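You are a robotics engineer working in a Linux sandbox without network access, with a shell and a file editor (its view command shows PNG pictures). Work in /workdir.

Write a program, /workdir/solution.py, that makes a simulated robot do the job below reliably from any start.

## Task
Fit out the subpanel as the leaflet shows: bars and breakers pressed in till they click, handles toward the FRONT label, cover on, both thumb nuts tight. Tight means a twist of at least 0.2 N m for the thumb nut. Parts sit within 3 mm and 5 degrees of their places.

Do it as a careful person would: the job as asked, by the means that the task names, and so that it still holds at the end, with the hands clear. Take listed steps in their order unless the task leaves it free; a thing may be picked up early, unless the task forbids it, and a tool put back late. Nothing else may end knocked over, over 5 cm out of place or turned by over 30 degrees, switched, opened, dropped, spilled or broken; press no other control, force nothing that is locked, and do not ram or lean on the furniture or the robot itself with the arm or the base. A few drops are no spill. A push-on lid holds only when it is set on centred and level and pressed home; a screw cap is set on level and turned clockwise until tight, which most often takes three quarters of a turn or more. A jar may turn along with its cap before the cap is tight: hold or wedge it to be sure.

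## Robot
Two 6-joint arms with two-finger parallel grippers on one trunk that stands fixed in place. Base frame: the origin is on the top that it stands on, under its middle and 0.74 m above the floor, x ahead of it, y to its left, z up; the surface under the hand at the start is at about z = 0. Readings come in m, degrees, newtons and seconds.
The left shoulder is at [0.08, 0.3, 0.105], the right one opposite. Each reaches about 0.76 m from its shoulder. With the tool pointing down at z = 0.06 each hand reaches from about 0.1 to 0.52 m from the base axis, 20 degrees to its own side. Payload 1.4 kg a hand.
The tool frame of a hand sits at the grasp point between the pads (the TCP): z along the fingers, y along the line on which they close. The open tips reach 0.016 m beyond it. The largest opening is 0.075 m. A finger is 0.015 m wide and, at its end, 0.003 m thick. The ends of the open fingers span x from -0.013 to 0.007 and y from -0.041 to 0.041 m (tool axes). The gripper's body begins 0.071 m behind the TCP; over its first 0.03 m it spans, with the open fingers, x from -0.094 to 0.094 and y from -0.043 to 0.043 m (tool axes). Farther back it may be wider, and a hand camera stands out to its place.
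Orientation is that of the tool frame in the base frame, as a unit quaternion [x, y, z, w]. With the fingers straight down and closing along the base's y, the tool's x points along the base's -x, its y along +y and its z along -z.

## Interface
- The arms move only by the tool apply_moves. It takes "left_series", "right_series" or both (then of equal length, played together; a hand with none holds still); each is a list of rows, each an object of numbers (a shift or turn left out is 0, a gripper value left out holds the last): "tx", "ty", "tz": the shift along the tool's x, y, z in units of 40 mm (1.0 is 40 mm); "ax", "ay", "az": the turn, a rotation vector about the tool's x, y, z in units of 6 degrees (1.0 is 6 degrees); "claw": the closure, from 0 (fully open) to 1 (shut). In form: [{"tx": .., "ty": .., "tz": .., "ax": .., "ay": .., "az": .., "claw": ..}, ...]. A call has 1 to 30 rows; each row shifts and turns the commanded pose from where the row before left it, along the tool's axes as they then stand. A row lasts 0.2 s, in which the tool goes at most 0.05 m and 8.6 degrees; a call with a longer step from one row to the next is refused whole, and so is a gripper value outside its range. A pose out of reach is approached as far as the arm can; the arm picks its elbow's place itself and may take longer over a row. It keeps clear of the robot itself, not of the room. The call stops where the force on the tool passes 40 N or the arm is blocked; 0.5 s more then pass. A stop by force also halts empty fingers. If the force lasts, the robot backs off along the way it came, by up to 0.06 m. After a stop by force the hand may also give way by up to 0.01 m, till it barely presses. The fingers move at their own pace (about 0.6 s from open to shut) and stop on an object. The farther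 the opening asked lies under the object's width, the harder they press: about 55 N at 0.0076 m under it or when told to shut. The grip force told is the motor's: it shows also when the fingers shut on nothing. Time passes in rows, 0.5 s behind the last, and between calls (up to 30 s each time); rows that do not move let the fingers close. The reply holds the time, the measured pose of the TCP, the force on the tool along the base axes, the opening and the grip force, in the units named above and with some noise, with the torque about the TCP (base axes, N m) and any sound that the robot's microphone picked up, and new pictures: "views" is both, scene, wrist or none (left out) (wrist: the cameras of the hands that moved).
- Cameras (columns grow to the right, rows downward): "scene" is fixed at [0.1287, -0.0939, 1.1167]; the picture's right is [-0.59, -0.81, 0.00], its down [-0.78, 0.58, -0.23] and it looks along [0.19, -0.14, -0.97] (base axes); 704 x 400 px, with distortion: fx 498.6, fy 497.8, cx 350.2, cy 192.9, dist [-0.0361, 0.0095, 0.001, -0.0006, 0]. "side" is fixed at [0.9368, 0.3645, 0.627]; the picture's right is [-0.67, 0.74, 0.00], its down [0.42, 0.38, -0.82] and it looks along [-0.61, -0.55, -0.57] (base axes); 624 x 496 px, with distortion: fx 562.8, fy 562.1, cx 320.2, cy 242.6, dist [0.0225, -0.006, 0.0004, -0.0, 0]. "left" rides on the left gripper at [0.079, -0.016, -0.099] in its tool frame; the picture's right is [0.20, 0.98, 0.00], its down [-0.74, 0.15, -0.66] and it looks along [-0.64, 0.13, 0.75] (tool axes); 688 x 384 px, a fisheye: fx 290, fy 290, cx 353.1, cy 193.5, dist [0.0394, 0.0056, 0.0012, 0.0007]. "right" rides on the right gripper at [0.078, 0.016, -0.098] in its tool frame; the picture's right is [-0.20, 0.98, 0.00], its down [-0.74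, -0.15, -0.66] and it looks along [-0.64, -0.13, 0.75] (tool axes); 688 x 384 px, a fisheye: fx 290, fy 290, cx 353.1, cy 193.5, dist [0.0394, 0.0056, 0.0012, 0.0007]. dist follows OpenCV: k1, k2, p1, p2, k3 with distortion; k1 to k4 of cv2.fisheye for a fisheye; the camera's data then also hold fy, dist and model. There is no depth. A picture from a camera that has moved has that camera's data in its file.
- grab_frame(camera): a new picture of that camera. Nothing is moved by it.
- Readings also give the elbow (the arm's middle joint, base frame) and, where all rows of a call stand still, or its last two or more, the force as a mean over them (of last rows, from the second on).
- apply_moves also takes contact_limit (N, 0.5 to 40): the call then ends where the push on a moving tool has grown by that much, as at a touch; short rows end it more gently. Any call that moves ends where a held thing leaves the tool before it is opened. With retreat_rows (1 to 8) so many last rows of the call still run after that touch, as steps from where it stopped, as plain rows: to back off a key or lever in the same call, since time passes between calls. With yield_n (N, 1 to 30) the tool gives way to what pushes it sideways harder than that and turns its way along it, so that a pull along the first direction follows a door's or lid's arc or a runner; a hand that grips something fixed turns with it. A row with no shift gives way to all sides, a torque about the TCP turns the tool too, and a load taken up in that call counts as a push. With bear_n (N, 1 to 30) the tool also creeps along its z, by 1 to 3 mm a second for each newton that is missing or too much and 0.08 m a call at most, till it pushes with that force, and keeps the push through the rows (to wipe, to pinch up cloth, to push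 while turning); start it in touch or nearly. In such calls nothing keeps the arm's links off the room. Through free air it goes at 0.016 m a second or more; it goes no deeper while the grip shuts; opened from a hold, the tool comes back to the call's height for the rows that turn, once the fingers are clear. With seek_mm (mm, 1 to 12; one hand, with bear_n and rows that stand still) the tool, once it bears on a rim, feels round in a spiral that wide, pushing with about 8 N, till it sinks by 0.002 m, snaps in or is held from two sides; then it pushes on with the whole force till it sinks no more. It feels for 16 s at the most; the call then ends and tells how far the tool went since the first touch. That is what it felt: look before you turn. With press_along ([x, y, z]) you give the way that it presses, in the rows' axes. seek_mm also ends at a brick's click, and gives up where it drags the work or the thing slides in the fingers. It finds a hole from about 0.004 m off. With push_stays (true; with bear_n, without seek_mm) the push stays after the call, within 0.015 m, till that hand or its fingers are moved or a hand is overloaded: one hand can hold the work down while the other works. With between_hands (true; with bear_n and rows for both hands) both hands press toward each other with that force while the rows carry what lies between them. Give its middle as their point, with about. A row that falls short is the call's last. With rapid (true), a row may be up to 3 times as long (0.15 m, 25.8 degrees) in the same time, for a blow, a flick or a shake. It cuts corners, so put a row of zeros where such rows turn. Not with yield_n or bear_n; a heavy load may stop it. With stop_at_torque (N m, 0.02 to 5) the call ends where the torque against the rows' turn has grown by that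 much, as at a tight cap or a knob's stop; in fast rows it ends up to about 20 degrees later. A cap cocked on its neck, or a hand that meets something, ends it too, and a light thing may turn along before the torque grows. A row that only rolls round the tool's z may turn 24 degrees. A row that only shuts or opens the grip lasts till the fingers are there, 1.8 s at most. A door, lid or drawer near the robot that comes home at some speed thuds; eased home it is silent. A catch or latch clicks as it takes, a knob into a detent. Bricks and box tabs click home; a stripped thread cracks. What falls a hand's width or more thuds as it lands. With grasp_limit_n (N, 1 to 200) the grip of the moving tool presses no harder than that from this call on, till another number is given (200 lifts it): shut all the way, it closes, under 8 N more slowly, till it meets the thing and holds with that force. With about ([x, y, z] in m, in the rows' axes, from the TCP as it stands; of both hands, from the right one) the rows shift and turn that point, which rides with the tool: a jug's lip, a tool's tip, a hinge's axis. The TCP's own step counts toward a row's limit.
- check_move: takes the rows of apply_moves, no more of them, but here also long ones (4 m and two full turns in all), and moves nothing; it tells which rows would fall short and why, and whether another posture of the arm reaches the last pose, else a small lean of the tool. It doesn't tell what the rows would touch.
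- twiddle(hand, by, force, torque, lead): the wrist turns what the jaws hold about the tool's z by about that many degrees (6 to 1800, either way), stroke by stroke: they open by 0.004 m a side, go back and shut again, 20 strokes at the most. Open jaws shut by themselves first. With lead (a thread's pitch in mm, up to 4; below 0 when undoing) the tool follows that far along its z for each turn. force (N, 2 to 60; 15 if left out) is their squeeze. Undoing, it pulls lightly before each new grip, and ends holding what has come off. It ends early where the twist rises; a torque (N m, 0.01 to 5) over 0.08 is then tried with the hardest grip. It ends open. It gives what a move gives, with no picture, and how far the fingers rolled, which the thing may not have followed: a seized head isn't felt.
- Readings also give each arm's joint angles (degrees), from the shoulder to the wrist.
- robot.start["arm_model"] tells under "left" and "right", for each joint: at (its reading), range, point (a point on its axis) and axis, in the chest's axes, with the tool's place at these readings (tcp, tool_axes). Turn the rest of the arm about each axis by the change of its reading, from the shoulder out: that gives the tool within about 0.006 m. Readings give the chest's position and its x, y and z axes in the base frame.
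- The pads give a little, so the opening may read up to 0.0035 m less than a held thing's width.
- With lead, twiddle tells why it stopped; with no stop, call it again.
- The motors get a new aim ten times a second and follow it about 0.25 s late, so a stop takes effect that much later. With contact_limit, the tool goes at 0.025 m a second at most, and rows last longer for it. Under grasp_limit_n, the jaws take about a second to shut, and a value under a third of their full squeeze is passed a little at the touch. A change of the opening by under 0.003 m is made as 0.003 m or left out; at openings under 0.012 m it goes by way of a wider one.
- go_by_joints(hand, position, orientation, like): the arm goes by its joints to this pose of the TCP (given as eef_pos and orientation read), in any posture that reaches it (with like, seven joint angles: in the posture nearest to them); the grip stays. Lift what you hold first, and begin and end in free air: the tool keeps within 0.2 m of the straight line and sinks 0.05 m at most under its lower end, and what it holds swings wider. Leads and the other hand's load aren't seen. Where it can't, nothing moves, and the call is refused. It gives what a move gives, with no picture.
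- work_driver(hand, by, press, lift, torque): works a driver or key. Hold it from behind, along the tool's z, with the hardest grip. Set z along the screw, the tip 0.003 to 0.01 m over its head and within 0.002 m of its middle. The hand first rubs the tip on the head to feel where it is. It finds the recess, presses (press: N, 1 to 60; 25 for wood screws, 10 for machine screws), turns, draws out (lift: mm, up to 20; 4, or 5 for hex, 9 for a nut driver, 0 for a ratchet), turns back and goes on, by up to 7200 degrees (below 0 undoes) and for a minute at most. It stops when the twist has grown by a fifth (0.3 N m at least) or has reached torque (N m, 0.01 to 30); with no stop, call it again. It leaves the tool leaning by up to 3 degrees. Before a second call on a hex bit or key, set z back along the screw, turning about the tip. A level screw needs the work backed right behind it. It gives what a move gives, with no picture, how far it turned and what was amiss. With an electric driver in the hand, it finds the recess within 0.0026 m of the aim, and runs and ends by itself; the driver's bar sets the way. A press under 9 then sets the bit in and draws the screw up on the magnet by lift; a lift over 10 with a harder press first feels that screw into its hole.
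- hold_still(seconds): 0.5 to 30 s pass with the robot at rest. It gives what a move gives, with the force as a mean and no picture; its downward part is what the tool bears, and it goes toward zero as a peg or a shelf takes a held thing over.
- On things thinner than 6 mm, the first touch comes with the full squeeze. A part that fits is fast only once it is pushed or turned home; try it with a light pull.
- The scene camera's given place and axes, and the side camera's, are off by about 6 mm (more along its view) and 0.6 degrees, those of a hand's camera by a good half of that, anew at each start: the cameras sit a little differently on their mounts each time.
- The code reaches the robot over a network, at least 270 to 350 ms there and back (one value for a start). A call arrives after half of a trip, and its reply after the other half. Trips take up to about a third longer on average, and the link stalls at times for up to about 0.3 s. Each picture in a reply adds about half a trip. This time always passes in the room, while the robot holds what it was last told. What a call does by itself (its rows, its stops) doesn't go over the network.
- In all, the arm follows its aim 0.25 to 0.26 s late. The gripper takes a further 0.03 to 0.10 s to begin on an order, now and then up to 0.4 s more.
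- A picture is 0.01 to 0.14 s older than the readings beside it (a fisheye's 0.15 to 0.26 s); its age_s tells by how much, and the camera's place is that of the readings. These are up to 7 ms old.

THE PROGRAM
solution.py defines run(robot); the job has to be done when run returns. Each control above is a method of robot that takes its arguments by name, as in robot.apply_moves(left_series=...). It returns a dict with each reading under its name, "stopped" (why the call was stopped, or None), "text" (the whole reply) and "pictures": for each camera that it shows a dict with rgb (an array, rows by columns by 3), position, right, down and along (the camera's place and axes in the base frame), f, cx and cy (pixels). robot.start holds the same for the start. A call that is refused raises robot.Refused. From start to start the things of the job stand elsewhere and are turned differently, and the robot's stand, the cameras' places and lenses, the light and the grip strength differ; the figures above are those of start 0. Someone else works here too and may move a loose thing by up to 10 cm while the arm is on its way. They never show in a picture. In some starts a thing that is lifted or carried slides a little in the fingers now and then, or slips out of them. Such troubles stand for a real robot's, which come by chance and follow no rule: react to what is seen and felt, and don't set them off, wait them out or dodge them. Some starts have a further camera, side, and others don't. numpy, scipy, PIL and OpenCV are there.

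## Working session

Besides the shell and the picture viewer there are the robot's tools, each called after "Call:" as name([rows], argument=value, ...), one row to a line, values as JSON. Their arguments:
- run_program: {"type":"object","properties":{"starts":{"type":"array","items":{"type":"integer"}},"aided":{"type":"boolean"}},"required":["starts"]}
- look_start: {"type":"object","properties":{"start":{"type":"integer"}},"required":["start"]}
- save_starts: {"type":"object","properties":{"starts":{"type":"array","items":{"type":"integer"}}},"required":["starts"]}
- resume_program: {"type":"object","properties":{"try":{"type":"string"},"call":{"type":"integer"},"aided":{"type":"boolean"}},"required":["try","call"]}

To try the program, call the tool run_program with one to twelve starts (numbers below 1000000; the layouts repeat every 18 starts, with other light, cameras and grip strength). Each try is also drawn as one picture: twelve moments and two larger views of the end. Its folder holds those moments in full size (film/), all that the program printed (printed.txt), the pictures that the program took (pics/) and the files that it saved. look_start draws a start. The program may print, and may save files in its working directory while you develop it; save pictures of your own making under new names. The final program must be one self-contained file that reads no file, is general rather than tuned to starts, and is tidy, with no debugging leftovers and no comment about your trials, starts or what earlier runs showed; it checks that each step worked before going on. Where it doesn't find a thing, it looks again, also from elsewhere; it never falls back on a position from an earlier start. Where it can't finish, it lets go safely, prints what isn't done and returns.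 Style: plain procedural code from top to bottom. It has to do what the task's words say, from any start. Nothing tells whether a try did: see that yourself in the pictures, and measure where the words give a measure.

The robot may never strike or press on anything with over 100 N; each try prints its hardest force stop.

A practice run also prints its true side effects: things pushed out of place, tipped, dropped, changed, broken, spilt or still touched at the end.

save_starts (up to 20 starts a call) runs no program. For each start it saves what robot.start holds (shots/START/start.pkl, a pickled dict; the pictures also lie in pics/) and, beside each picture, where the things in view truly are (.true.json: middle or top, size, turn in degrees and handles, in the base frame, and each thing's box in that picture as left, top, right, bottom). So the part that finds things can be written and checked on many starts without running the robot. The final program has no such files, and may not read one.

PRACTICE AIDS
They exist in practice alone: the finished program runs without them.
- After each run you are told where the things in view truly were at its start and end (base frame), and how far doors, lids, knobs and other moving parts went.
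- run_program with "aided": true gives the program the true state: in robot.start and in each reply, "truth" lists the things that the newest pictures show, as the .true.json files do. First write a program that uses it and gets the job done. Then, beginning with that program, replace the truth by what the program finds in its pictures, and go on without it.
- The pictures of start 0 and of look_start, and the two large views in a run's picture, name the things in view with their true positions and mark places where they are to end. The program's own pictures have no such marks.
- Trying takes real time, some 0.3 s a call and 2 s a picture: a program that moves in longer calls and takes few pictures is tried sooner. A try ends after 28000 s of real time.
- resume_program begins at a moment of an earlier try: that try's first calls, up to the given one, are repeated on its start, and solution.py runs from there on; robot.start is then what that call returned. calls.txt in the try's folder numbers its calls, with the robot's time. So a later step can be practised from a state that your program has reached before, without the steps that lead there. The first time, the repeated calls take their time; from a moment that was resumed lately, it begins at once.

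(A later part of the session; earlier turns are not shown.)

```bash
cd /workdir; wc -l src/*.py dev/*.py
```

```text
   152 src/10_geometry.py
   125 src/20_shapes.py
   182 src/30_belief.py
   256 src/40_vision.py
   137 src/50_room.py
   146 src/55_motion.py
    67 src/60_grasps.py
   260 src/65_finding.py
   136 src/70_survey.py
   149 src/75_planning.py
   267 src/80_handling.py
    76 src/90_main.py
    22 dev/aided.py
    12 dev/calls.py
     3 dev/ed.py
    29 dev/hooks.py
    38 dev/lg.py
    23 dev/lib.py
    14 dev/replay.py
    14 dev/rp.py
    54 dev/test1.py
     9 dev/test2.py
    41 dev/test3.py
     9 dev/test4.py
    12 dev/test5.py
    50 dev/test6.py
    62 dev/test7.py
    13 dev/test8.py
    21 dev/test9.py
    56 dev/trace.py
    18 dev/track.py
  2453 total
```

```bash
cd /workdir; cat src/00* src/10_* src/20_* src/30_* 2>/dev/null
```

```text
"""Fit out the subpanel: two bars, eleven breakers, the cover and two thumb nuts.

Every part has a small solid model. Fitting its edges to the pictures feeds one Kalman filter that
holds the places of the parts together with the errors of the arms and the cameras. Each part is
then fetched, looked at again in the fingers over its seat, pushed home and checked.
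Lengths are in metres and angles in degrees; only the shapes are written in millimetres.
"""
import itertools

import cv2
import numpy as np
from scipy.spatial import ConvexHull
from scipy.spatial.transform import Rotation

# ---------------------------------------------------------------- poses

X, Y, Z = 0, 1, 2
inv = np.linalg.inv
norm = np.linalg.norm


def shift(x=0.0, y=0.0, z=0.0):
    """Pose, or stack of poses, of a pure translation."""
    place = np.stack(np.broadcast_arrays(x, y, z), -1)
    pose = np.tile(np.eye(4), place.shape[:-1] + (1, 1))
    pose[..., :3, 3] = place
    return pose


def spin(axis, degrees):
    """Pose, or stack of poses, of a pure turn about a coordinate axis."""
    angle = np.radians(degrees)
    pose = np.tile(np.eye(4), np.shape(angle) + (1, 1))
    i, j = (axis + 1) % 3, (axis + 2) % 3
    pose[..., i, i] = pose[..., j, j] = np.cos(angle)
    pose[..., j, i] = np.sin(angle)
    pose[..., i, j] = -np.sin(angle)
    return pose


def from_twist(twist):
    """Pose from a shift followed by a rotation vector in radians."""
    pose = np.eye(4)
    pose[:3, :3] = cv2.Rodrigues(np.array(twist[3:], float))[0]
    pose[:3, 3] = twist[:3]
    return pose


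def to_twist(pose):
    return np.r_[pose[:3, 3], Rotation.from_matrix(pose[:3, :3]).as_rotvec()]


def adjoint(pose):
    """Matrix that carries a twist from the pose's own frame to the frame it is given in."""
    matrix = np.zeros((6, 6))
    matrix[:3, :3] = matrix[3:, 3:] = pose[:3, :3]
    matrix[:3, 3:] = np.cross(pose[:3, 3], pose[:3, :3].T).T
    return matrix


def transform(pose, points):
    return np.asarray(points) @ np.swapaxes(pose[..., :3, :3], -1, -2) + (
        pose[..., None, :3, 3] if pose.ndim > 2 else pose[:3, 3])


def apart(a, b):
    """Distance and angle between two poses."""
    twist = to_twist(inv(a) @ b)
    return norm(twist[:3]), np.degrees(norm(twist[3:]))


def spread(*sigmas):
    """Covariance of a twist from three lengths in millimetres and three angles in degrees."""
    return np.diag(np.r_[np.array(sigmas[:3]) / 1000, np.radians(sigmas[3:])] ** 2)


# ---------------------------------------------------------------- kinematics

SIDE = {"left": 1.0, "right": -1.0}
DOWN = spin(Y, 180)
JOINT_AXES = (Z, Y, Y, Y, X, Z)
JOINT_LOW = np.array([-140.0, -88.0, 2.0, -88.0, -88.0, -118.0])
JOINT_HIGH = np.array([140.0, 118.0, 175.0, 88.0, 88.0, 118.0])
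STIFFNESS = np.radians([80.0, 80.0, 80.0, 10.0, 10.0, 10.0])  # N m per degree
STICTION = np.array([0.1, 0.45, 0.4, 0.2, 0.15, 0.17])
UPPER_ARM, FOREARM, WRIST_LINK = 0.264, (0.245, 0.0, 0.06), 0.074
WRIST_TO_TCP = (0.044, 0.0, 0.1663)


def shoulder(hand):
    return np.array([0.06, 0.3 * SIDE[hand], 0.105])


def links(hand, joints):
    """Poses of the six links and of the tool for one or many sets of joint angles."""
    q = np.moveaxis(np.asarray(joints, float), -1, 0)
    steps = [shift(*shoulder(hand)) @ spin(Z, q[0]), shift(0.02) @ spin(Y, q[1]),
             shift(z=UPPER_ARM) @ spin(Y, q[2] - 90), shift(*FOREARM) @ spin(Y, q[3] - 90),
             shift(z=-WRIST_LINK) @ spin(X, q[4]), DOWN @ spin(Z, q[5]), shift(*WRIST_TO_TCP)]
    return list(itertools.accumulate(steps, np.matmul))


def forward(hand, joints):
    return links(hand, joints)[-1]


def inverse(hand, pose):
    """Joint angles for one or many tool poses; not a number where the arm is too short."""
    wrist = pose[..., :3, 3] - pose[..., :3, :3] @ WRIST_TO_TCP - shoulder(hand)
    yaw = np.degrees(np.arctan2(wrist[..., 1], wrist[..., 0]))
    local = spin(Z, -yaw) @ pose
    lean = np.degrees(np.arcsin(np.clip(local[..., 1, 2], -1, 1)))
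    pitch = np.arctan2(-local[..., 0, 2], -local[..., 2, 2])
    rest = DOWN @ spin(X, -lean) @ spin(Y, -np.degrees(pitch)) @ local
    roll = np.degrees(np.arctan2(rest[..., 1, 0], rest[..., 0, 0]))
    out = np.hypot(wrist[..., 0], wrist[..., 1]) - 0.02 + WRIST_LINK * np.sin(pitch)
    up = wrist[..., 2] + WRIST_LINK * np.cos(pitch)
    a, b = UPPER_ARM, norm(FOREARM)
    cosine = (out ** 2 + up ** 2 - a * a - b * b) / (2 * a * b)
    bend = np.arccos(np.where(np.abs(cosine) <= 1, cosine, np.nan))
    lift = np.degrees(np.arctan2(out, up) - np.arctan2(b * np.sin(bend), a + b * np.cos(bend)))
    elbow = np.degrees(bend + np.arctan2(FOREARM[2], FOREARM[0]))
    return np.stack([yaw, lift, elbow, np.degrees(pitch) + 180 - lift - elbow, lean, roll], -1)


def room_in_joints(joints):
    """Degrees left to the nearest joint limit or to the stretched elbow; negative out of reach."""
    room = np.minimum(joints - JOINT_LOW, JOINT_HIGH - joints).min(-1)
    return np.nan_to_num(np.minimum(room, (joints[..., 2] - 22) / 2), nan=-90.0)


def joint_twists(chain):
    """The base-frame twist of each joint for one radian, as columns."""
    return np.array([adjoint(link)[:, 3 + axis] for link, axis in zip(chain, JOINT_AXES)]).T


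def jacobian(hand, joints):
    """Shift of the TCP and turn of the tool along the base axes for one radian of each joint."""
    chain = links(hand, joints)
    return adjoint(shift(*-chain[-1][:3, 3])) @ joint_twists(chain)


def gravity_torques(chain):
    """Rough torque of the arm's own weight about each joint."""
    at = [link[:3, 3] for link in chain]
    masses = [(1.2, (at[1] + at[2]) / 2, 2), (1.0, (at[2] + at[3]) / 2, 3), (0.7, at[4], 4),
              (0.8, transform(chain[-1], (-0.03, 0.0, -0.1)), 6)]
    twists = joint_twists(chain)
    return sum((np.arange(6) < borne_by) * (-9.8 * mass * np.array([0, 0, 1, y, -x, 0]) @ twists)
               for mass, (x, y, _), borne_by in masses)


# ---------------------------------------------------------------- shapes
# A part's frame: x to the right along the panel, y to the rear, z up from its underside.

TABLE, STEEL, SILVER, BLACK = (150, 146, 135), (122, 125, 132), (138, 140, 146), (42, 42, 44)
WHITE, BRASS, COPPER, FINGER = (188, 183, 173), (125, 92, 25), (110, 45, 20), (62, 62, 63)
PAINT = {"red": (170, 35, 28), "blue": (30, 75, 150), "yellow": (185, 150, 20), "green": (45, 125, 55)}
SLOT_PITCH = 25.4
BREAKER_ROW = ("green", "red", "red", "blue", "yellow", "blue", "blue", "red", "yellow", "red", "blue")


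def solid(corners, colour):
    """A convex solid from its corners."""
    points = np.array(corners, float) / 1000
    hull = ConvexHull(points)
    planes, face = np.unique(np.round(hull.equations, 5) + 0.0, axis=0, return_inverse=True)
    edges = {tuple(sorted(np.delete(triangle, k))) for i, triangle in enumerate(hull.simplices)
             for k in range(3) if face[i] != face[hull.neighbors[i, k]]}
    middle = (points.max(0) + points.min(0)) / 2
    return {"points": points, "planes": planes, "edges": points[np.array(sorted(edges))], "middle": middle,
            "radius": norm(points - middle, axis=1).max(), "colour": np.array(colour, float)}


def box(xs, ys, zs, colour):
    return solid(list(itertools.product(xs, ys, zs)), colour)


def circle(radius, corners):
    angles = np.arange(corners) * 2 * np.pi / corners
    return radius * np.c_[np.cos(angles), np.sin(angles)]


def post(x, y, radius, zs, colour, corners=12):
    return solid([(x + a, y + b, z) for a, b in circle(radius, corners) for z in zs], colour)


def assemble(solids):
    """A shape made of convex solids, with the arrays that drawing it needs."""
    points = np.concatenate([s["points"] for s in solids])
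    middle = (points.max(0) + points.min(0)) / 2
    return {"solids": solids, "points": points, "middle": middle, "radius": norm(points - middle, axis=1).max(),
            "edges": np.concatenate([s["edges"] for s in solids]),
            "owner": np.concatenate([[k] * len(s["edges"]) for k, s in enumerate(solids)]),
            "middles": np.array([s["middle"] for s in solids]), "radii": np.array([s["radius"] for s in solids])}


def enclosure_shape():
    solids = [box((-167, 167), (-84, 84), (0, 4.4), (68, 68, 70)),
              box((-157, 157), (-37.5, 37.5), (4.4, 10), BLACK),
              box((-152, 152), (-53.7, -45), (4.4, 4.6), (100, 97, 92))]
    for k in range(12):
        x = (k - 5.5) * SLOT_PITCH
        solids.append(box((x - 1.1, x + 1.1), (-9, 9), (10, 20.3), COPPER))
    rail = ((37.5, 4.4), (37.5, 17.1), (39.5, 21.8), (44, 21.8), (44, 4.4))
    for s, colour in ((-1, (50, 150, 70)), (1, WHITE)):
        solids += [box((-168, 168), (s * 82.1, s * 84.9), (0, 52), STEEL),
                   box((s * 165.2, s * 168), (-84.9, 84.9), (0, 52), STEEL),
                   solid([(x, s * y, z) for x in (-157.8, 157.8) for y, z in rail], BLACK),
                   post(s * 150, s * 64, 7.4, (4.4, 52), STEEL),
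                   post(s * 150, s * 64, 3.1, (52, 66), SILVER)]
        for end in (-1, 1):
            x, y = s * 30 + end * 36.3, s * 62
            length = (x - 8.4, x + 8.4)
            solids += [box(length, (y - 8.7, y + 8.7), (4.4, 30.2), colour),
                       box((x + end * 4, x + end * 8.4), (y - 8.7, y + 8.7), (30.2, 35), colour),
                       box(length, (y - 8.7, y - 5.3), (30.2, 35), colour),
                       box(length, (y + 5.3, y + 8.7), (30.2, 35), colour)]
    return assemble(solids)


def breaker_shape(colour):
    slots = (-SLOT_PITCH / 2, SLOT_PITCH / 2) if colour == "green" else (0.0,)
    extra = slots[-1]
    half = 11.8 + extra
    walls = [[(-half, 13), (-half, 2), (2 - half, 0)]]
    for x in slots:
        walls += [[(x + s * 1.5, 13), (x + s * 1.5, 2.5), (x + s * 3, 0)] for s in (-1, 1)]
    walls.append([(half, 13), (half, 2), (half - 2, 0)])
    feet = [solid([(x, y, z) for x, z in a + b for y in (-37, 37)], BLACK) for a, b in zip(walls[::2], walls[1::2])]
    return assemble(feet + [box((-half, half), (-37, 37), (13, 40), BLACK),
                            box((-half, half), (-21.9, 21.9), (40, 56.1), BLACK),
                            box((-10.5 - extra, 10.5 + extra), (-19.2, 5.5), (56.1, 56.4), PAINT[colour]),
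                            box((-7 - extra, 7 + extra), (-14.6, -6.2), (56.1, 65.8), PAINT[colour]),
                            box((-7.5, 7.5), (7.8, 18.7), (56.1, 56.4), WHITE)])


def bar_shape(metal, screws):
    solids = [box((-40, 40), (-4.9, 4.9), (0, 14.5), metal)]
    for x in np.arange(-3, 4) * 11.1:
        solids += [post(x, 0, 3.2, (14.5, 16.5), screws, 8),
                   solid([(x + a, y, 6.3 + b) for a, b in circle(2.05, 8) for y in (-5, 5)], (25, 25, 25))]
    return assemble(solids)


def cover_shape():
    solids = []
    for s in (-1, 1):
        solids += [box((-170, 170), (s * 23.3, s * 87), (0, 3), STEEL),
                   box((s * 154, s * 170), (-23.3, 23.3), (0, 3), STEEL),
                   box((-29.5, 29.5), (s * 53, s * 64), (3, 18.6), BLACK)]
    return assemble(solids)


def nut_shape():
    return assemble([post(0, 0, 12.55, (4.5, 16), BRASS, 18), post(0, 0, 7, (0, 4.5), BRASS),
                     post(0, 0, 2.7, (16, 16.1), (20, 15, 5))])


# Sections of a finger in the tool frame: z, the span in x, and the span in y from its pad outward.
FINGER_SECTIONS = ((15.6, (-5.4, 6.5), (0.0, 2.7)), (-9.0, (-26.2, 6.2), (0.5, 7.1)),
                   (-43.5, (-58.7, 6.8), (3.2, 20.6)), (-60.0, (-94.0, 7.5), (3.2, 24.0)))


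def gripper_shape(width):
    solids = [box((-94, 12), (-66, 66), (-95, -57), FINGER)]
    for s in (-1, 1):
        sections = [[(x, s * (500 * width + y), z) for x in xs for y in ys] for z, xs, ys in FINGER_SECTIONS]
        solids += [solid(a + b, FINGER) for a, b in zip(sections, sections[1:])]
    return assemble(solids)


SHAPES = {"enclosure": enclosure_shape(), "cover": cover_shape(), "nut": nut_shape(),
          "brass": bar_shape(BRASS, PAINT["green"]), "silver": bar_shape(SILVER, SILVER),
          **{colour: breaker_shape(colour) for colour in PAINT}}


# ---------------------------------------------------------------- what is believed
# A frame has a pose in its parent (None: the base) and six entries in the filter for that pose's
# error. An arm's tool frame also has the joints' errors: for each joint an offset, and gains on
# its gravity torque, on the sign of that torque and on the side of its backlash.

JOINT_ERROR_MEAN = np.array([[0, 0, 0, 0, 0, 0], [0, .07, 0, .33, .3, 0], [0, 0, 0, .07, .22, .1],
                             [-.1, -.02, -.02, -.03, -.05, -.01]])
JOINT_ERROR_SIGMA = np.array([[1, .8, .8, 2.5, 2.5, 3], [0, .04, .06, .12, .4, .1], [0, .05, .05, .1, .15, .25],
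                              [.04, .02, .02, .03, .03, .03]])
TOOL_WANDER = spread(1.0, 1.0, 0.8, 0.2, 0.2, 0.25)

belief = {"covariance": np.zeros((0, 0)), "frames": []}
arms = {}
cameras = {}
things = []
seats = []


def grow_filter(covariance):
    """Make room in the filter for new errors and return their indices."""
    old, new = len(belief["covariance"]), len(covariance)
    belief["covariance"] = np.pad(belief["covariance"], (0, new))
    belief["covariance"][old:, old:] = covariance
    return np.arange(old, old + new)


def new_frame(parent, pose, covariance, **more):
    frame = {"parent": parent, "pose": pose, "at": grow_filter(covariance), **more}
    belief["frames"].append(frame)
    return frame


def reset_frame(frame, parent, pose, covariance):
    """Put a frame somewhere else and forget what was known about it."""
    frame.update(parent=parent, pose=pose)
    belief["covariance"][frame["at"]] = belief["covariance"][:, frame["at"]] = 0
    loosen(frame, covariance)


def loosen(frame, covariance):
    belief["covariance"][np.ix_(frame["at"], frame["at"])] += covariance


def on_table(pose, millimetres, degrees):
    """Covariance, in its own frame, of a thing that may slide and turn on the table."""
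    to_own = adjoint(inv(pose) @ shift(*pose[:3, 3]))
    return to_own @ spread(millimetres, millimetres, 0.15, 0.1, 0.1, degrees) @ to_own.T


def about_tcp(pose, *sigmas):
    """Covariance, in its own frame, of a held thing that may shift along and turn about the tool's axes."""
    to_own = adjoint(inv(pose))
    return to_own @ spread(*sigmas) @ to_own.T


def joint_features(arm, joints):
    torque = gravity_torques(links(arm["hand"], joints))
    return np.array([np.ones(6), torque, np.tanh(torque / 0.15), arm["lash"]])


def locate(frame):
    """Pose of a frame in the base, and its base-frame twist for each error in the filter."""
    if frame is None:
        return np.eye(4), np.zeros((6, len(belief["covariance"])))
    pose, slope = locate(frame["parent"])
    if "joints" in frame:
        features = frame["features"]
        chain = links(frame["hand"], frame["joints"] + (frame["errors"] * features).sum(0))
        twists = np.radians(adjoint(pose) @ joint_twists(chain))
        slope[:, frame["errors_at"]] = (twists[:, None] * features).reshape(6, -1)
        pose = pose @ chain[-1]
    pose = pose @ frame["pose"]
    slope[:, frame["at"]] = adjoint(pose)
    return pose, slope


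def where(frame):
    return locate(frame)[0]


def correct(errors):
    for frame in belief["frames"]:
        frame["pose"] = frame["pose"] @ from_twist(errors[frame["at"]])
        if "joints" in frame:
            frame["errors"] = frame["errors"] + errors[frame["errors_at"]].reshape(4, 6)


def relative(frame, camera):
    """Pose of a frame in a camera, and its twist in its own axes for each error in the filter."""
    (pose, slope), (eye, eye_slope) = locate(frame), locate(camera)
    return inv(eye) @ pose, adjoint(inv(pose)) @ (slope - eye_slope)


def learn(frame, camera, fit):
    """Take a fitted pose of a frame in a camera into the filter."""
    slope = relative(frame, camera)[1]
    gain = belief["covariance"] @ slope.T @ inv(fit["prior"])
    covariance = belief["covariance"] - gain @ (fit["prior"] - fit["posterior"]) @ gain.T
    belief["covariance"] = (covariance + covariance.T) / 2
    for _ in range(2):
        correct(gain @ to_twist(inv(relative(frame, camera)[0]) @ fit["pose"]))


def read_tool(reply, hand):
    pose = shift(*reply[hand + "_eef_pos"])
    pose[:3, :3] = Rotation.from_quat(reply[hand + "_orientation"]).as_matrix()
    return pose


def read_joints(reply, hand):
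    """Joint angles from the readings, with their rounding evened out against the tool's pose."""
    told, side = reply[hand + "_joint angles"], SIDE[hand]
    joints = np.array([-side * told[0], told[1], told[3], told[4], side * (told[5] - 90), -side * told[6]])
    tool, read = forward(hand, joints), read_tool(reply, hand)
    miss = np.r_[read[:3, 3] - tool[:3, 3], to_twist(read @ inv(tool))[3:], np.zeros(6)]
    weight = np.repeat([1 / 6e-5, 1 / 9e-4, 1 / 7e-4, 1 / 7e-4], 3)
    slope = np.r_[jacobian(hand, joints), np.eye(6)]
    return joints + np.degrees(np.linalg.lstsq(slope * weight[:, None], miss * weight, rcond=None)[0])


def picture_pose(picture):
    pose = shift(*picture["position"])
    u, _, v = np.linalg.svd(np.array([picture["right"], picture["down"], picture["along"]]).T)
    pose[:3, :3] = u @ v
    return pose


def set_up(start):
    """Begin the filter with both arms and all cameras as they are read at the start."""
    belief.update(covariance=np.zeros((0, 0)), frames=[])
    things.clear()
    cameras.clear()
    for hand in SIDE:
        foot = shift(*shoulder(hand)[:2])
        about_foot = adjoint(foot)
        base = new_frame(None, foot @ spin(Y, -0.8) @ inv(foot),
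                         about_foot @ spread(8, 4, 2, 0.3, 0.7, 0.2) @ about_foot.T)
        arm = arms[hand] = new_frame(base, np.eye(4), TOOL_WANDER, hand=hand, joints=read_joints(start, hand),
                                     errors=JOINT_ERROR_MEAN.copy(), lash=np.zeros(6), sag=np.zeros(6),
                                     aim=read_tool(start, hand), holds=None, width=None)
        arm["errors_at"] = grow_filter(np.diag(JOINT_ERROR_SIGMA.ravel() ** 2))
    for name, picture in start["pictures"].items():
        if name in arms:
            mount = inv(read_tool(start, name)) @ picture_pose(picture)
            cameras[name] = new_frame(arms[name], mount, spread(2.5, 2.5, 5, 0.35, 0.35, 0.35))
        else:
            cameras[name] = new_frame(None, picture_pose(picture), spread(5, 5, 10, 0.5, 0.5, 0.5))
    take_readings(start)


def take_readings(reply):
    """Follow the arms to their new readings; what was known of a tool's wander fades as it moves."""
    for hand, arm in arms.items():
        joints = read_joints(reply, hand)
        distance, angle = apart(forward(hand, arm["joints"]), forward(hand, joints))
        kept = np.exp(-distance / 0.15 - angle / 45)
        belief["covariance"][arm["at"]] *= kept
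        belief["covariance"][:, arm["at"]] *= kept
        loosen(arm, (1 - kept ** 2) * TOOL_WANDER)
        arm["pose"] = from_twist(kept * to_twist(arm["pose"]))
        arm["lash"] = np.clip(arm["lash"] + (joints - arm["joints"]) / 0.1, -1, 1)
        arm.update(joints=joints, features=joint_features(arm, joints))
        width = reply[hand + "_width"]
        if arm["width"] is None or abs(width - arm["width"]) > 2e-4:
            arm.update(width=width, shape=gripper_shape(width))


def joints_for(arm, pose):
    """The joint readings at which the tool truly has this pose (or these poses, near each other)."""
    joints = inverse(arm["hand"], inv(arm["parent"]["pose"]) @ pose @ inv(arm["pose"]))
    flat = joints.reshape(-1, 6)
    reached = flat[np.isfinite(flat).all(1)]
    features = joint_features(arm, reached[len(reached) // 2]) if len(reached) else arm["features"]
    return joints - (arm["errors"] * features).sum(0)


def tool_at(arm, joints):
    """The true poses of the tool at these joint readings."""
    offset = (arm["errors"] * arm["features"]).sum(0)
    return arm["parent"]["pose"] @ forward(arm["hand"], joints + offset) @ arm["pose"]
```

```bash
cd /workdir; cat src/40_* src/50_*
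```

```text
# ---------------------------------------------------------------- seeing

MODEL_ERROR = spread(0.2, 0.2, 0.2, 0.1, 0.1, 0.1)
FISHEYE_RADIUS = 335
GOOD_FIT, SURE_FIT = 0.42, 0.52


def project(picture, points):
    """Pixels of points given in the camera's frame."""
    x, y, z = np.moveaxis(np.asarray(points), -1, 0)
    k = picture["dist"]
    if picture["model"] == "fisheye":
        radius = np.hypot(x, y) + 1e-12
        angle = np.arctan2(radius, z)
        t = angle * angle
        scale = angle * (1 + t * (k[0] + t * (k[1] + t * (k[2] + t * k[3])))) / radius
        u, v = x * scale, y * scale
    else:
        a, b = np.clip(x / np.maximum(z, 1e-3), -2, 2), np.clip(y / np.maximum(z, 1e-3), -2, 2)
        r = a * a + b * b
        scale = 1 + r * (k[0] + r * (k[1] + r * k[4]))
        u = a * scale + 2 * k[2] * a * b + k[3] * (r + 2 * a * a)
        v = b * scale + k[2] * (r + 2 * b * b) + 2 * k[3] * a * b
    return np.stack([picture["f"] * u + picture["cx"], picture["fy"] * v + picture["cy"]], -1)


def sight_lines(picture, pixels):
    """Unit rays, in the camera's frame, through pixels."""
    centre, focal = np.array([picture["cx"], picture["cy"]]), np.array([picture["f"], picture["fy"]])
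    flat = (pixels - centre) / focal
    for _ in range(4):
        if picture["model"] == "fisheye":
            angle = norm(flat, axis=-1, keepdims=True)
            rays = np.concatenate([flat * np.sinc(angle / np.pi), np.cos(angle)], -1)
        else:
            rays = np.concatenate([flat, np.ones_like(flat[..., :1])], -1)
        flat = flat + 0.93 * (pixels - project(picture, rays)) / focal
    return rays / norm(rays, axis=-1, keepdims=True)


def in_picture(picture, pixels, margin=4):
    height, width = picture["rgb"].shape[:2]
    u, v = np.moveaxis(pixels, -1, 0)
    inside = (u > margin) & (u < width - 1 - margin) & (v > margin) & (v < height - 1 - margin)
    if picture["model"] == "fisheye":
        inside &= np.hypot(u - picture["cx"], v - picture["cy"]) < FISHEYE_RADIUS - margin
    return inside


def scenery(camera, without=()):
    """The grippers and the known things, each with its pose in the camera; and the table's pose there."""
    from_base = inv(where(camera))
    frames = [f for f in [*arms.values(), *things] if not f.get("lost") and not any(f is w for w in without)]
    return {"table": from_base, "bodies": [(frame, from_base @ where(frame)) for frame in frames]}


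def cast(scene, rays):
    """For each ray: the distance to what it meets, which body and solid that is, its colour and its normal."""
    up = scene["table"][:3, Z]
    depth = (up @ scene["table"][:3, 3]) / np.minimum(rays @ up, -1e-3) + 2e-4
    body, part = np.full(len(rays), -1), np.full(len(rays), -1)
    colour, normal = np.tile(np.array(TABLE, float), (len(rays), 1)), np.tile(up, (len(rays), 1))
    for number, (frame, pose) in enumerate(scene["bodies"]):
        shape, eye = frame["shape"], inv(pose)[:3, 3]
        local = rays @ pose[:3, :3]
        near = np.flatnonzero(passes_near(local, (shape["middle"] - eye)[None], shape["radius"])[:, 0])
        hits = passes_near(local[near], shape["middles"] - eye, shape["radii"])
        for k in np.flatnonzero(hits.any(0)):
            planes, i = shape["solids"][k]["planes"], near[hits[:, k]]
            rate = local[i] @ planes[:, :3].T + 1e-12
            reach = -(planes[:, :3] @ eye + planes[:, 3]) / rate
            entries = np.where(rate < 0, reach, -np.inf)
            entry = entries.max(1)
            met = (entry < np.where(rate > 0, reach, np.inf).min(1)) & (entry > 0) & (entry < depth[i])
            i = i[met]
            depth[i], body[i], part[i], colour[i] = entry[met], number, k, shape["solids"][k]["colour"]
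            normal[i] = planes[entries[met].argmax(1), :3] @ pose[:3, :3].T
    return depth, body, part, colour, normal


def passes_near(rays, centres, radii):
    """Which rays meet which spheres."""
    outside = (centres ** 2).sum(1) - radii ** 2
    return rays @ centres.T > np.where(outside > 0, np.sqrt(np.abs(outside)), -9.0)


def outline(picture, scene, frame, pose, gap=3.0):
    """Points on the frame's edges that should show in the picture, with the change of colour across each.

    Where that change is slight or one side is a mirror, its sign can't be foretold; brass keeps only its hue.
    """
    shape = frame["shape"]
    scene = {"table": scene["table"], "bodies": [(frame, pose)] + [b for b in scene["bodies"] if b[0] is not frame]}
    ends = project(picture, transform(pose, shape["edges"]))
    lengths = norm(ends[:, 1] - ends[:, 0], axis=1)
    counts = np.clip(np.round(lengths / gap), lengths > 0.7, 150).astype(int)
    edge = np.repeat(np.arange(len(counts)), counts)
    along = (np.arange(len(edge)) - np.repeat(np.cumsum(counts) - counts, counts) + 0.5) / counts[edge]
    run = shape["edges"][edge, 1] - shape["edges"][edge, 0]
    points = shape["edges"][edge, 0] + run * along[:, None]
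    seen = transform(pose, points)
    pixels = project(picture, seen)
    inside = in_picture(picture, pixels) & (seen[:, Z] > 0.01)
    points, run, seen, pixels, edge = (a[inside] for a in (points, run, seen, pixels, edge))
    across = (project(picture, transform(pose, points + run * 1e-3)) - pixels)[:, ::-1] * (1, -1)
    across /= norm(across, axis=1, keepdims=True) + 1e-12
    step = 1.2 if picture["model"] == "fisheye" else 0.6
    rays = sight_lines(picture, np.concatenate([pixels - step * across, pixels + step * across, pixels]))
    depth, body, part, colour, normal = (a.reshape(3, len(points), *a.shape[1:]) for a in cast(scene, rays))
    distance = norm(seen, axis=1)
    own = (body[:2] == 0) & (part[:2] == shape["owner"][edge])
    grippers = [k for k, (other, _) in enumerate(scene["bodies"]) if k and "joints" in other]
    shown = (depth[2] > distance - 0.0012) & own.any(0) & (own | (depth[:2] > distance - 0.012)).all(0)
    shown &= ~np.isin(body, grippers).any(0)
    repainted = (np.abs(colour[0] - colour[1]).max(1) > 10) | (body[0] != body[1])
    shown &= repainted | ((normal[0] * normal[1]).sum(1) < 0.7)
    if "joints" in frame:
        shown &= (body[:2] != 0).any(0) & (points[:, Z] > -0.03)
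    lit = colour * (0.72 + 0.28 * normal @ scene["table"][:3, Z])[..., None]
    contrast = lit[1] - lit[0]
    contrast -= 0.75 * contrast.mean(1, keepdims=True) * (colour[:2] == BRASS).all(-1).any(0)[:, None]
    strength = norm(contrast, axis=1)
    mirror = (colour[:2] == SILVER).all(-1).any(0)
    trust = np.where(mirror & (body[0] != body[1]), 0.7, np.clip(strength / 80, 0.3, 1))
    return {"points": points[shown], "pixels": pixels[shown], "across": across[shown], "trust": trust[shown],
            "hue": (contrast / (strength[:, None] + 1e-6))[shown], "signed": (strength > 60 + 70 * mirror)[shown]}


def pixel_slopes(picture, pose, points):
    """How each point's pixel moves with each entry of a twist in the thing's own frame."""
    here = project(picture, transform(pose, points))
    return np.stack([(project(picture, transform(pose @ from_twist(step * 1e-5), points)) - here) / 1e-5
                     for step in np.eye(6)], -1)


def colour_slopes(picture, blur):
    """The picture's colour gradients, relative to its local brightness, at one blur."""
    if ("slopes", blur) not in picture:
        soft = cv2.GaussianBlur(picture["rgb"].astype(np.float32), (0, 0), blur)
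        both = np.concatenate([cv2.Sobel(soft, -1, 1, 0), cv2.Sobel(soft, -1, 0, 1)], 2)
        picture["slopes", blur] = (both * (blur * 0.31) / (soft.mean(2, keepdims=True) + 25)).reshape(-1, 6)
    return picture["slopes", blur]


def edge_score(picture, edges, pixels, blur):
    """How well the picture's gradients agree with the edges, for many sets of pixels to lay them on."""
    height, width = picture["rgb"].shape[:2]
    hue, across = np.where(edges["signed"][:, None], edges["hue"], 0.58), edges["across"]
    wanted = np.concatenate([hue * across[:, :1], hue * across[:, 1:]], 1).astype(np.float32)
    u, v = np.moveaxis(np.clip(np.rint(pixels), 0, (width - 1, height - 1)).astype(np.int32), -1, 0)
    found = np.einsum("knc,nc->kn", colour_slopes(picture, blur)[v * width + u], wanted)
    return np.where(edges["signed"], np.clip(found, -0.1, 0.45), np.minimum(np.abs(found), 0.25)).mean(1)


def search(picture, edges, slopes, tries):
    """Annealed random search for the unit-normal parameters that lay the edges best on the picture's."""
    random = np.random.default_rng(0)
    chosen = random.permutation(np.flatnonzero(edges["trust"] >= min(0.55, np.quantile(edges["trust"], 0.7))))[:200]
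    edges = {key: values[chosen] for key, values in edges.items()}
    across, slopes = edges["across"], slopes[chosen]
    moves = np.einsum("nc,ncp->np", across, slopes)
    guesses = np.r_[np.zeros((1, 6)), random.normal(size=(tries, 6))]
    finest = np.clip(np.sqrt((moves ** 2).sum(1).mean()) / 2, 1.3, 3.0)
    for stage, blur in enumerate(np.minimum([3, 3, 2, 2, 1.3, 1.3], np.ceil(finest) if finest > 1.3 else 1.3)):
        pixels = edges["pixels"] + (guesses @ slopes.reshape(-1, 6).T).reshape(len(guesses), -1, 2)
        score = edge_score(picture, edges, pixels, blur) - 0.002 * (guesses ** 2).sum(1)
        best = guesses[np.argsort(-score)[:30 - 5 * stage]]
        scatter = np.linalg.cholesky(inv(3 * np.eye(6) + moves.T @ moves / len(moves) * 3.7 / blur ** 2))
        copies = np.repeat(best, 400 // len(best), 0)
        guesses = np.r_[best, copies + random.normal(size=copies.shape) @ scatter.T]
    return best[0]


def match_edges(picture, edges, reach):
    """For each edge point: how far across it the picture's edge lies, and how clear that edge is (0 to 1)."""
    if "soft" not in picture:
        picture["soft"] = cv2.GaussianBlur(picture["rgb"].astype(np.float32), (0, 0), 0.6)
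    steps = np.arange(-reach - 0.5, reach + 0.51, 0.5)
    across = edges["across"][:, None]
    line = edges["pixels"][:, None] + across * steps[:, None]
    profile = sum(cv2.remap(picture["soft"], (line + aside * across[..., ::-1] * (1, -1)).astype(np.float32), None,
                            cv2.INTER_LINEAR, borderMode=cv2.BORDER_REPLICATE) for aside in (-1, 0, 1)) / 3
    change = profile[:, 2:] - profile[:, :-2]
    response = np.where(edges["signed"][:, None], np.einsum("nsc,nc->ns", change, edges["hue"]), norm(change, axis=2))
    response /= profile[:, 1:-1].mean(2) + 25
    before, middle, after = response[:, :-2], response[:, 1:-1], response[:, 2:]
    peaks = (middle >= after) & (middle > before)
    best = np.where(peaks, middle * np.exp(-(steps[2:-2] / reach) ** 2), -1).argmax(1)[:, None]
    a, b, c, peak = (np.take_along_axis(v, best, 1)[:, 0] for v in (before, middle, after, peaks))
    offset = steps[2:-2][best[:, 0]] + 0.5 * np.clip(0.5 * (a - c) / np.minimum(a - 2 * b + c, -1e-6), -0.5, 0.5)
    return offset, np.clip((b - 0.03) / 0.12, 0, 1) * peak


def fit_pose(picture, scene, frame, guess, prior):
    """The pose in the camera at which the frame's edges agree best with the picture and with the prior.

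    Its "support" is the share of the edges that the picture confirms. None if too little of it is in view.
    """
    gap = np.clip(frame["shape"]["radius"] * picture["f"] / norm(transform(guess, frame["shape"]["middle"])) / 35, 1.5, 5)
    pose, edges = guess, outline(picture, scene, frame, guess, gap)
    if len(edges["points"]) < 20:
        return None
    scatter = np.linalg.cholesky(prior) * 1.3
    slopes = pixel_slopes(picture, pose, edges["points"]) @ scatter
    doubt = np.sqrt((slopes ** 2).sum((1, 2)).mean())
    if doubt > 1.5:
        pose = pose @ from_twist(scatter @ search(picture, edges, slopes, int(np.clip(15 * doubt ** 2, 300, 3000))))
    firmness = inv(prior)
    for reach in (3.0, 2.0, 1.5):
        if doubt > 1.5 and reach > 1.5:
            edges = outline(picture, scene, frame, pose, gap)
            if len(edges["points"]) < 20:
                return None
        edges["pixels"] = project(picture, transform(pose, edges["points"]))
        offset, clarity = match_edges(picture, edges, reach)
        trust = edges["trust"]
        moves = np.einsum("nc,ncp->np", edges["across"], pixel_slopes(picture, pose, edges["points"]))
        strayed, step = to_twist(inv(guess) @ pose), np.zeros(6)
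        for _ in range(4):
            miss = offset - moves @ step
            weight = trust * clarity / (1 + (3 * miss / reach) ** 2)
            information = moves.T * weight * min(1, 40 / max(weight.sum(), 1)) / 0.4 ** 2
            step = np.linalg.solve(information @ moves + firmness, information @ offset - firmness @ strayed)
        pose = pose @ from_twist(step)
    agreed = np.minimum(2 * clarity, 1) * (np.abs(offset - moves @ step) < 0.8)
    strayed = to_twist(inv(guess) @ pose)
    return {"pose": pose, "prior": prior, "posterior": inv(information @ moves + firmness),
            "support": agreed @ trust ** 2 / (trust ** 2).sum(), "count": (trust ** 2).sum() * gap,
            "surprise": np.sqrt(strayed @ firmness @ strayed), "edges": edges, "agreed": agreed}


def measure(picture, camera, frame, slack=0.0):
    """Fit a frame where the filter expects it, give or take some slack."""
    guess, slope = relative(frame, camera)
    prior = slope @ belief["covariance"] @ slope.T + MODEL_ERROR + slack
    return fit_pose(picture, scenery(camera), frame, guess, prior)


def sight(picture, camera, frame, slack=None):
    """Measure a frame and, if the fit is good, learn from it. Returns the fit, or None if it isn't in view.

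    With slack, a frame that fits clearly better a little off its place is taken to have slid there.
    """
    fit = measure(picture, camera, frame)
    if fit and slack is not None and (fit["support"] < 0.85 or fit["surprise"] > 4):
        slid = measure(picture, camera, frame, slack)
        if slid and slid["support"] > max(fit["support"] + 0.06 * (fit["surprise"] < 4), SURE_FIT):
            loosen(frame, slack)
            fit = slid
    if fit:
        fit["good"] = fit["support"] > GOOD_FIT and fit["surprise"] < 6
        if fit["good"]:
            learn(frame, camera, fit)
    return fit


# ---------------------------------------------------------------- room to move in

CELL = 0.002
MAP_CORNER = np.array([-0.3, -0.9])
MAP_SIZE = (560, 860)
room = {"fixed": np.zeros(MAP_SIZE, np.float32), "ground": [], "calibrated": False, "surveyed": False}


def cells(points):
    """Map indices under points."""
    index = np.rint(np.nan_to_num((points[..., :2] - MAP_CORNER) / CELL)).astype(int)
    return np.clip(index[..., 0], 0, MAP_SIZE[0] - 1), np.clip(index[..., 1], 0, MAP_SIZE[1] - 1)


def draw_blocks(blocks):
    """Height map of convex blocks, each given by its corners."""
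    heights = np.zeros(MAP_SIZE, np.float32)
    for corners in sorted(blocks, key=lambda c: c[:, Z].max()):
        footprint = cv2.convexHull(np.rint((corners[:, :2] - MAP_CORNER)[:, ::-1] / CELL * 16).astype(np.int32))
        cv2.fillConvexPoly(heights, footprint, float(corners[:, Z].max()), shift=4)
    return heights


def widen(heights, radius):
    size = 2 * round(radius / CELL) + 1
    return cv2.dilate(heights, cv2.getStructuringElement(cv2.MORPH_ELLIPSE, (size, size)))


def height_map(without=None):
    """The heights of all that stands on the table."""
    blocks = []
    for thing in things:
        if thing is not without and not thing.get("lost") and not is_held(thing):
            pose = where(thing)
            blocks += [transform(pose, s["points"]) for s in thing["shape"]["solids"]]
    return np.maximum(room["fixed"], draw_blocks(blocks))


def is_held(thing):
    return any(arm["holds"] is thing for arm in arms.values())


def hand_points(hand, width):
    """Points, in the tool frame, on the fingers, the gripper's body, its motor and its camera."""
    depths = [section[0] for section in FINGER_SECTIONS]
    points = []
    for z in (15.9, 10, 3, -5, -14, -24, -35, -47, -60):
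        x0, x1, y0, y1 = (np.interp(-z, np.negative(depths), [section[i][j] for section in FINGER_SECTIONS])
                          for i in (1, 2) for j in (0, 1))
        points += [(x, s * (500 * width + y), z) for x in np.linspace(x0, x1, int((x1 - x0) / 16) + 2)
                   for y in ((y1,) if z > -20 else (y0, y1)) for s in (-1, 1)]
    points += itertools.product(np.linspace(-94, 12, 6), np.linspace(-45, 45, 5), (-71,))
    points += itertools.product((-94, -60), (-45, 0, 45), (-101,))
    points += [(a - 44, b, z) for a, b in circle(38, 8) for z in (-130, -165, -200)]
    points += itertools.product((66, 98), -16 * SIDE[hand] + np.array([-15, 15]), (-88, -122))
    points += [(x, -10 * SIDE[hand], -104) for x in (15, 40)]
    return np.array(points) / 1000


def part_points(shape):
    """Points spread along a shape's longer edges."""
    points = []
    for a, b in shape["edges"]:
        if norm(b - a) > 0.008:
            points += list(np.linspace(a, b, int(norm(b - a) / 0.02) + 2))
    return np.array(points)[np.unique(np.round(np.array(points) / 0.008), axis=0, return_index=True)[1]]


def headroom(heights, poses, points):
    """For each pose, the least height of the points over what is under them."""
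    placed = transform(poses, points)
    return (placed[..., Z] - heights[cells(placed)]).min(-1)


def arm_headroom(arm, joints, heights):
    """The same for the forearm and the wrist."""
    chain = links(arm["hand"], joints)
    elbow, wrist, hand = (chain[k][..., :3, 3] for k in (2, 3, 4))
    placed = np.stack([hand, wrist, (2 * wrist + elbow) / 3, (wrist + 2 * elbow) / 3], -2)
    outside = norm(placed[..., :2] - shoulder(arm["hand"])[:2], axis=-1) > 0.12
    return np.where(outside, placed[..., Z] - 0.045 - heights[cells(placed)], 1.0).min(-1)


def self_clearance(arm, joints, points):
    """How much farther the hand's points are from the upper arm and the shoulder than the robot demands."""
    chain = links(arm["hand"], joints)
    x, y, z = np.moveaxis(transform(inv(chain[1]) @ chain[-1], points), -1, 0)
    along = np.clip(z, 0, UPPER_ARM)
    return (np.sqrt(x * x + y * y + (z - along) ** 2) - 0.058 + 0.2 * np.minimum(along, 0.1)).min(-1)


def raised(arm, pose, rise):
    """Joint readings with the tool so much higher, leaning outward only as far as it must; None if it can't be."""
    outward = pose[:2, 3] - shoulder(arm["hand"])[:2]
    heading = spin(Z, np.degrees(np.arctan2(outward[1], outward[0])))
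    leans = heading @ spin(Y, -np.arange(0.0, min(60, 1 + 400 * rise), 1.5)) @ inv(heading)
    joints = joints_for(arm, shift(*pose[:3, 3] + (0, 0, rise)) @ leans @ shift(*-pose[:3, 3]) @ pose)
    fine = np.flatnonzero(room_in_joints(joints) > (1.5 if rise else -2))
    return joints[fine[0]] if len(fine) else None


def between(start, end, step=0.015, turn=4.0):
    """Poses along the straight way from one pose to another, without the first."""
    distance, angle = apart(start, end)
    twist = to_twist(inv(start) @ end)
    count = int(max(distance / step, angle / turn)) + 1
    return np.array([start @ from_twist(twist * k / count) for k in range(1, count + 1)])


def find_way(arm, goal, rise=0.0):
    """Joint readings that take the tool up, across and down to so much above a goal; None if no way is clear."""
    heights = widen(height_map(), 0.016)
    points = hand_points(arm["hand"], arm["width"])
    if arm["holds"]:
        points = np.r_[points, transform(arm["holds"]["pose"], part_points(arm["holds"]["shape"]))]
    here = where(arm)
    best, best_gap = None, 0.004
    for level in np.arange(min(here[Z, 3], goal[Z, 3] + rise), 0.4, 0.02):
        climbs = max(level - here[Z, 3], 0.0), max(level - goal[Z, 3], rise)
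        tops = raised(arm, here, climbs[0]), raised(arm, goal, climbs[1])
        if tops[0] is None or tops[1] is None:
            continue
        across = np.linspace(*tops, int((np.abs(tops[1] - tops[0]) / (2, 2, 2, 4, 4, 6)).max()) + 2)
        gap = min(headroom(heights, tool_at(arm, across), points).min(), arm_headroom(arm, across, heights).min(),
                  0.015 + self_clearance(arm, across, points).min())
        if gap > best_gap:
            best, best_gap = (climbs, across), gap
        if best_gap > 0.02:
            break
    if best is None or raised(arm, goal, rise) is None:
        return None
    climbs, across = best
    up = [raised(arm, here, height) for height in np.arange(0.015, climbs[0], 0.015)]
    down = [raised(arm, goal, height) for height in np.arange(rise, climbs[1] - 0.003, 0.015)[::-1]]
    return np.array([joints for joints in [*up, *across[0 if climbs[0] else 1:], *down] if joints is not None])
```

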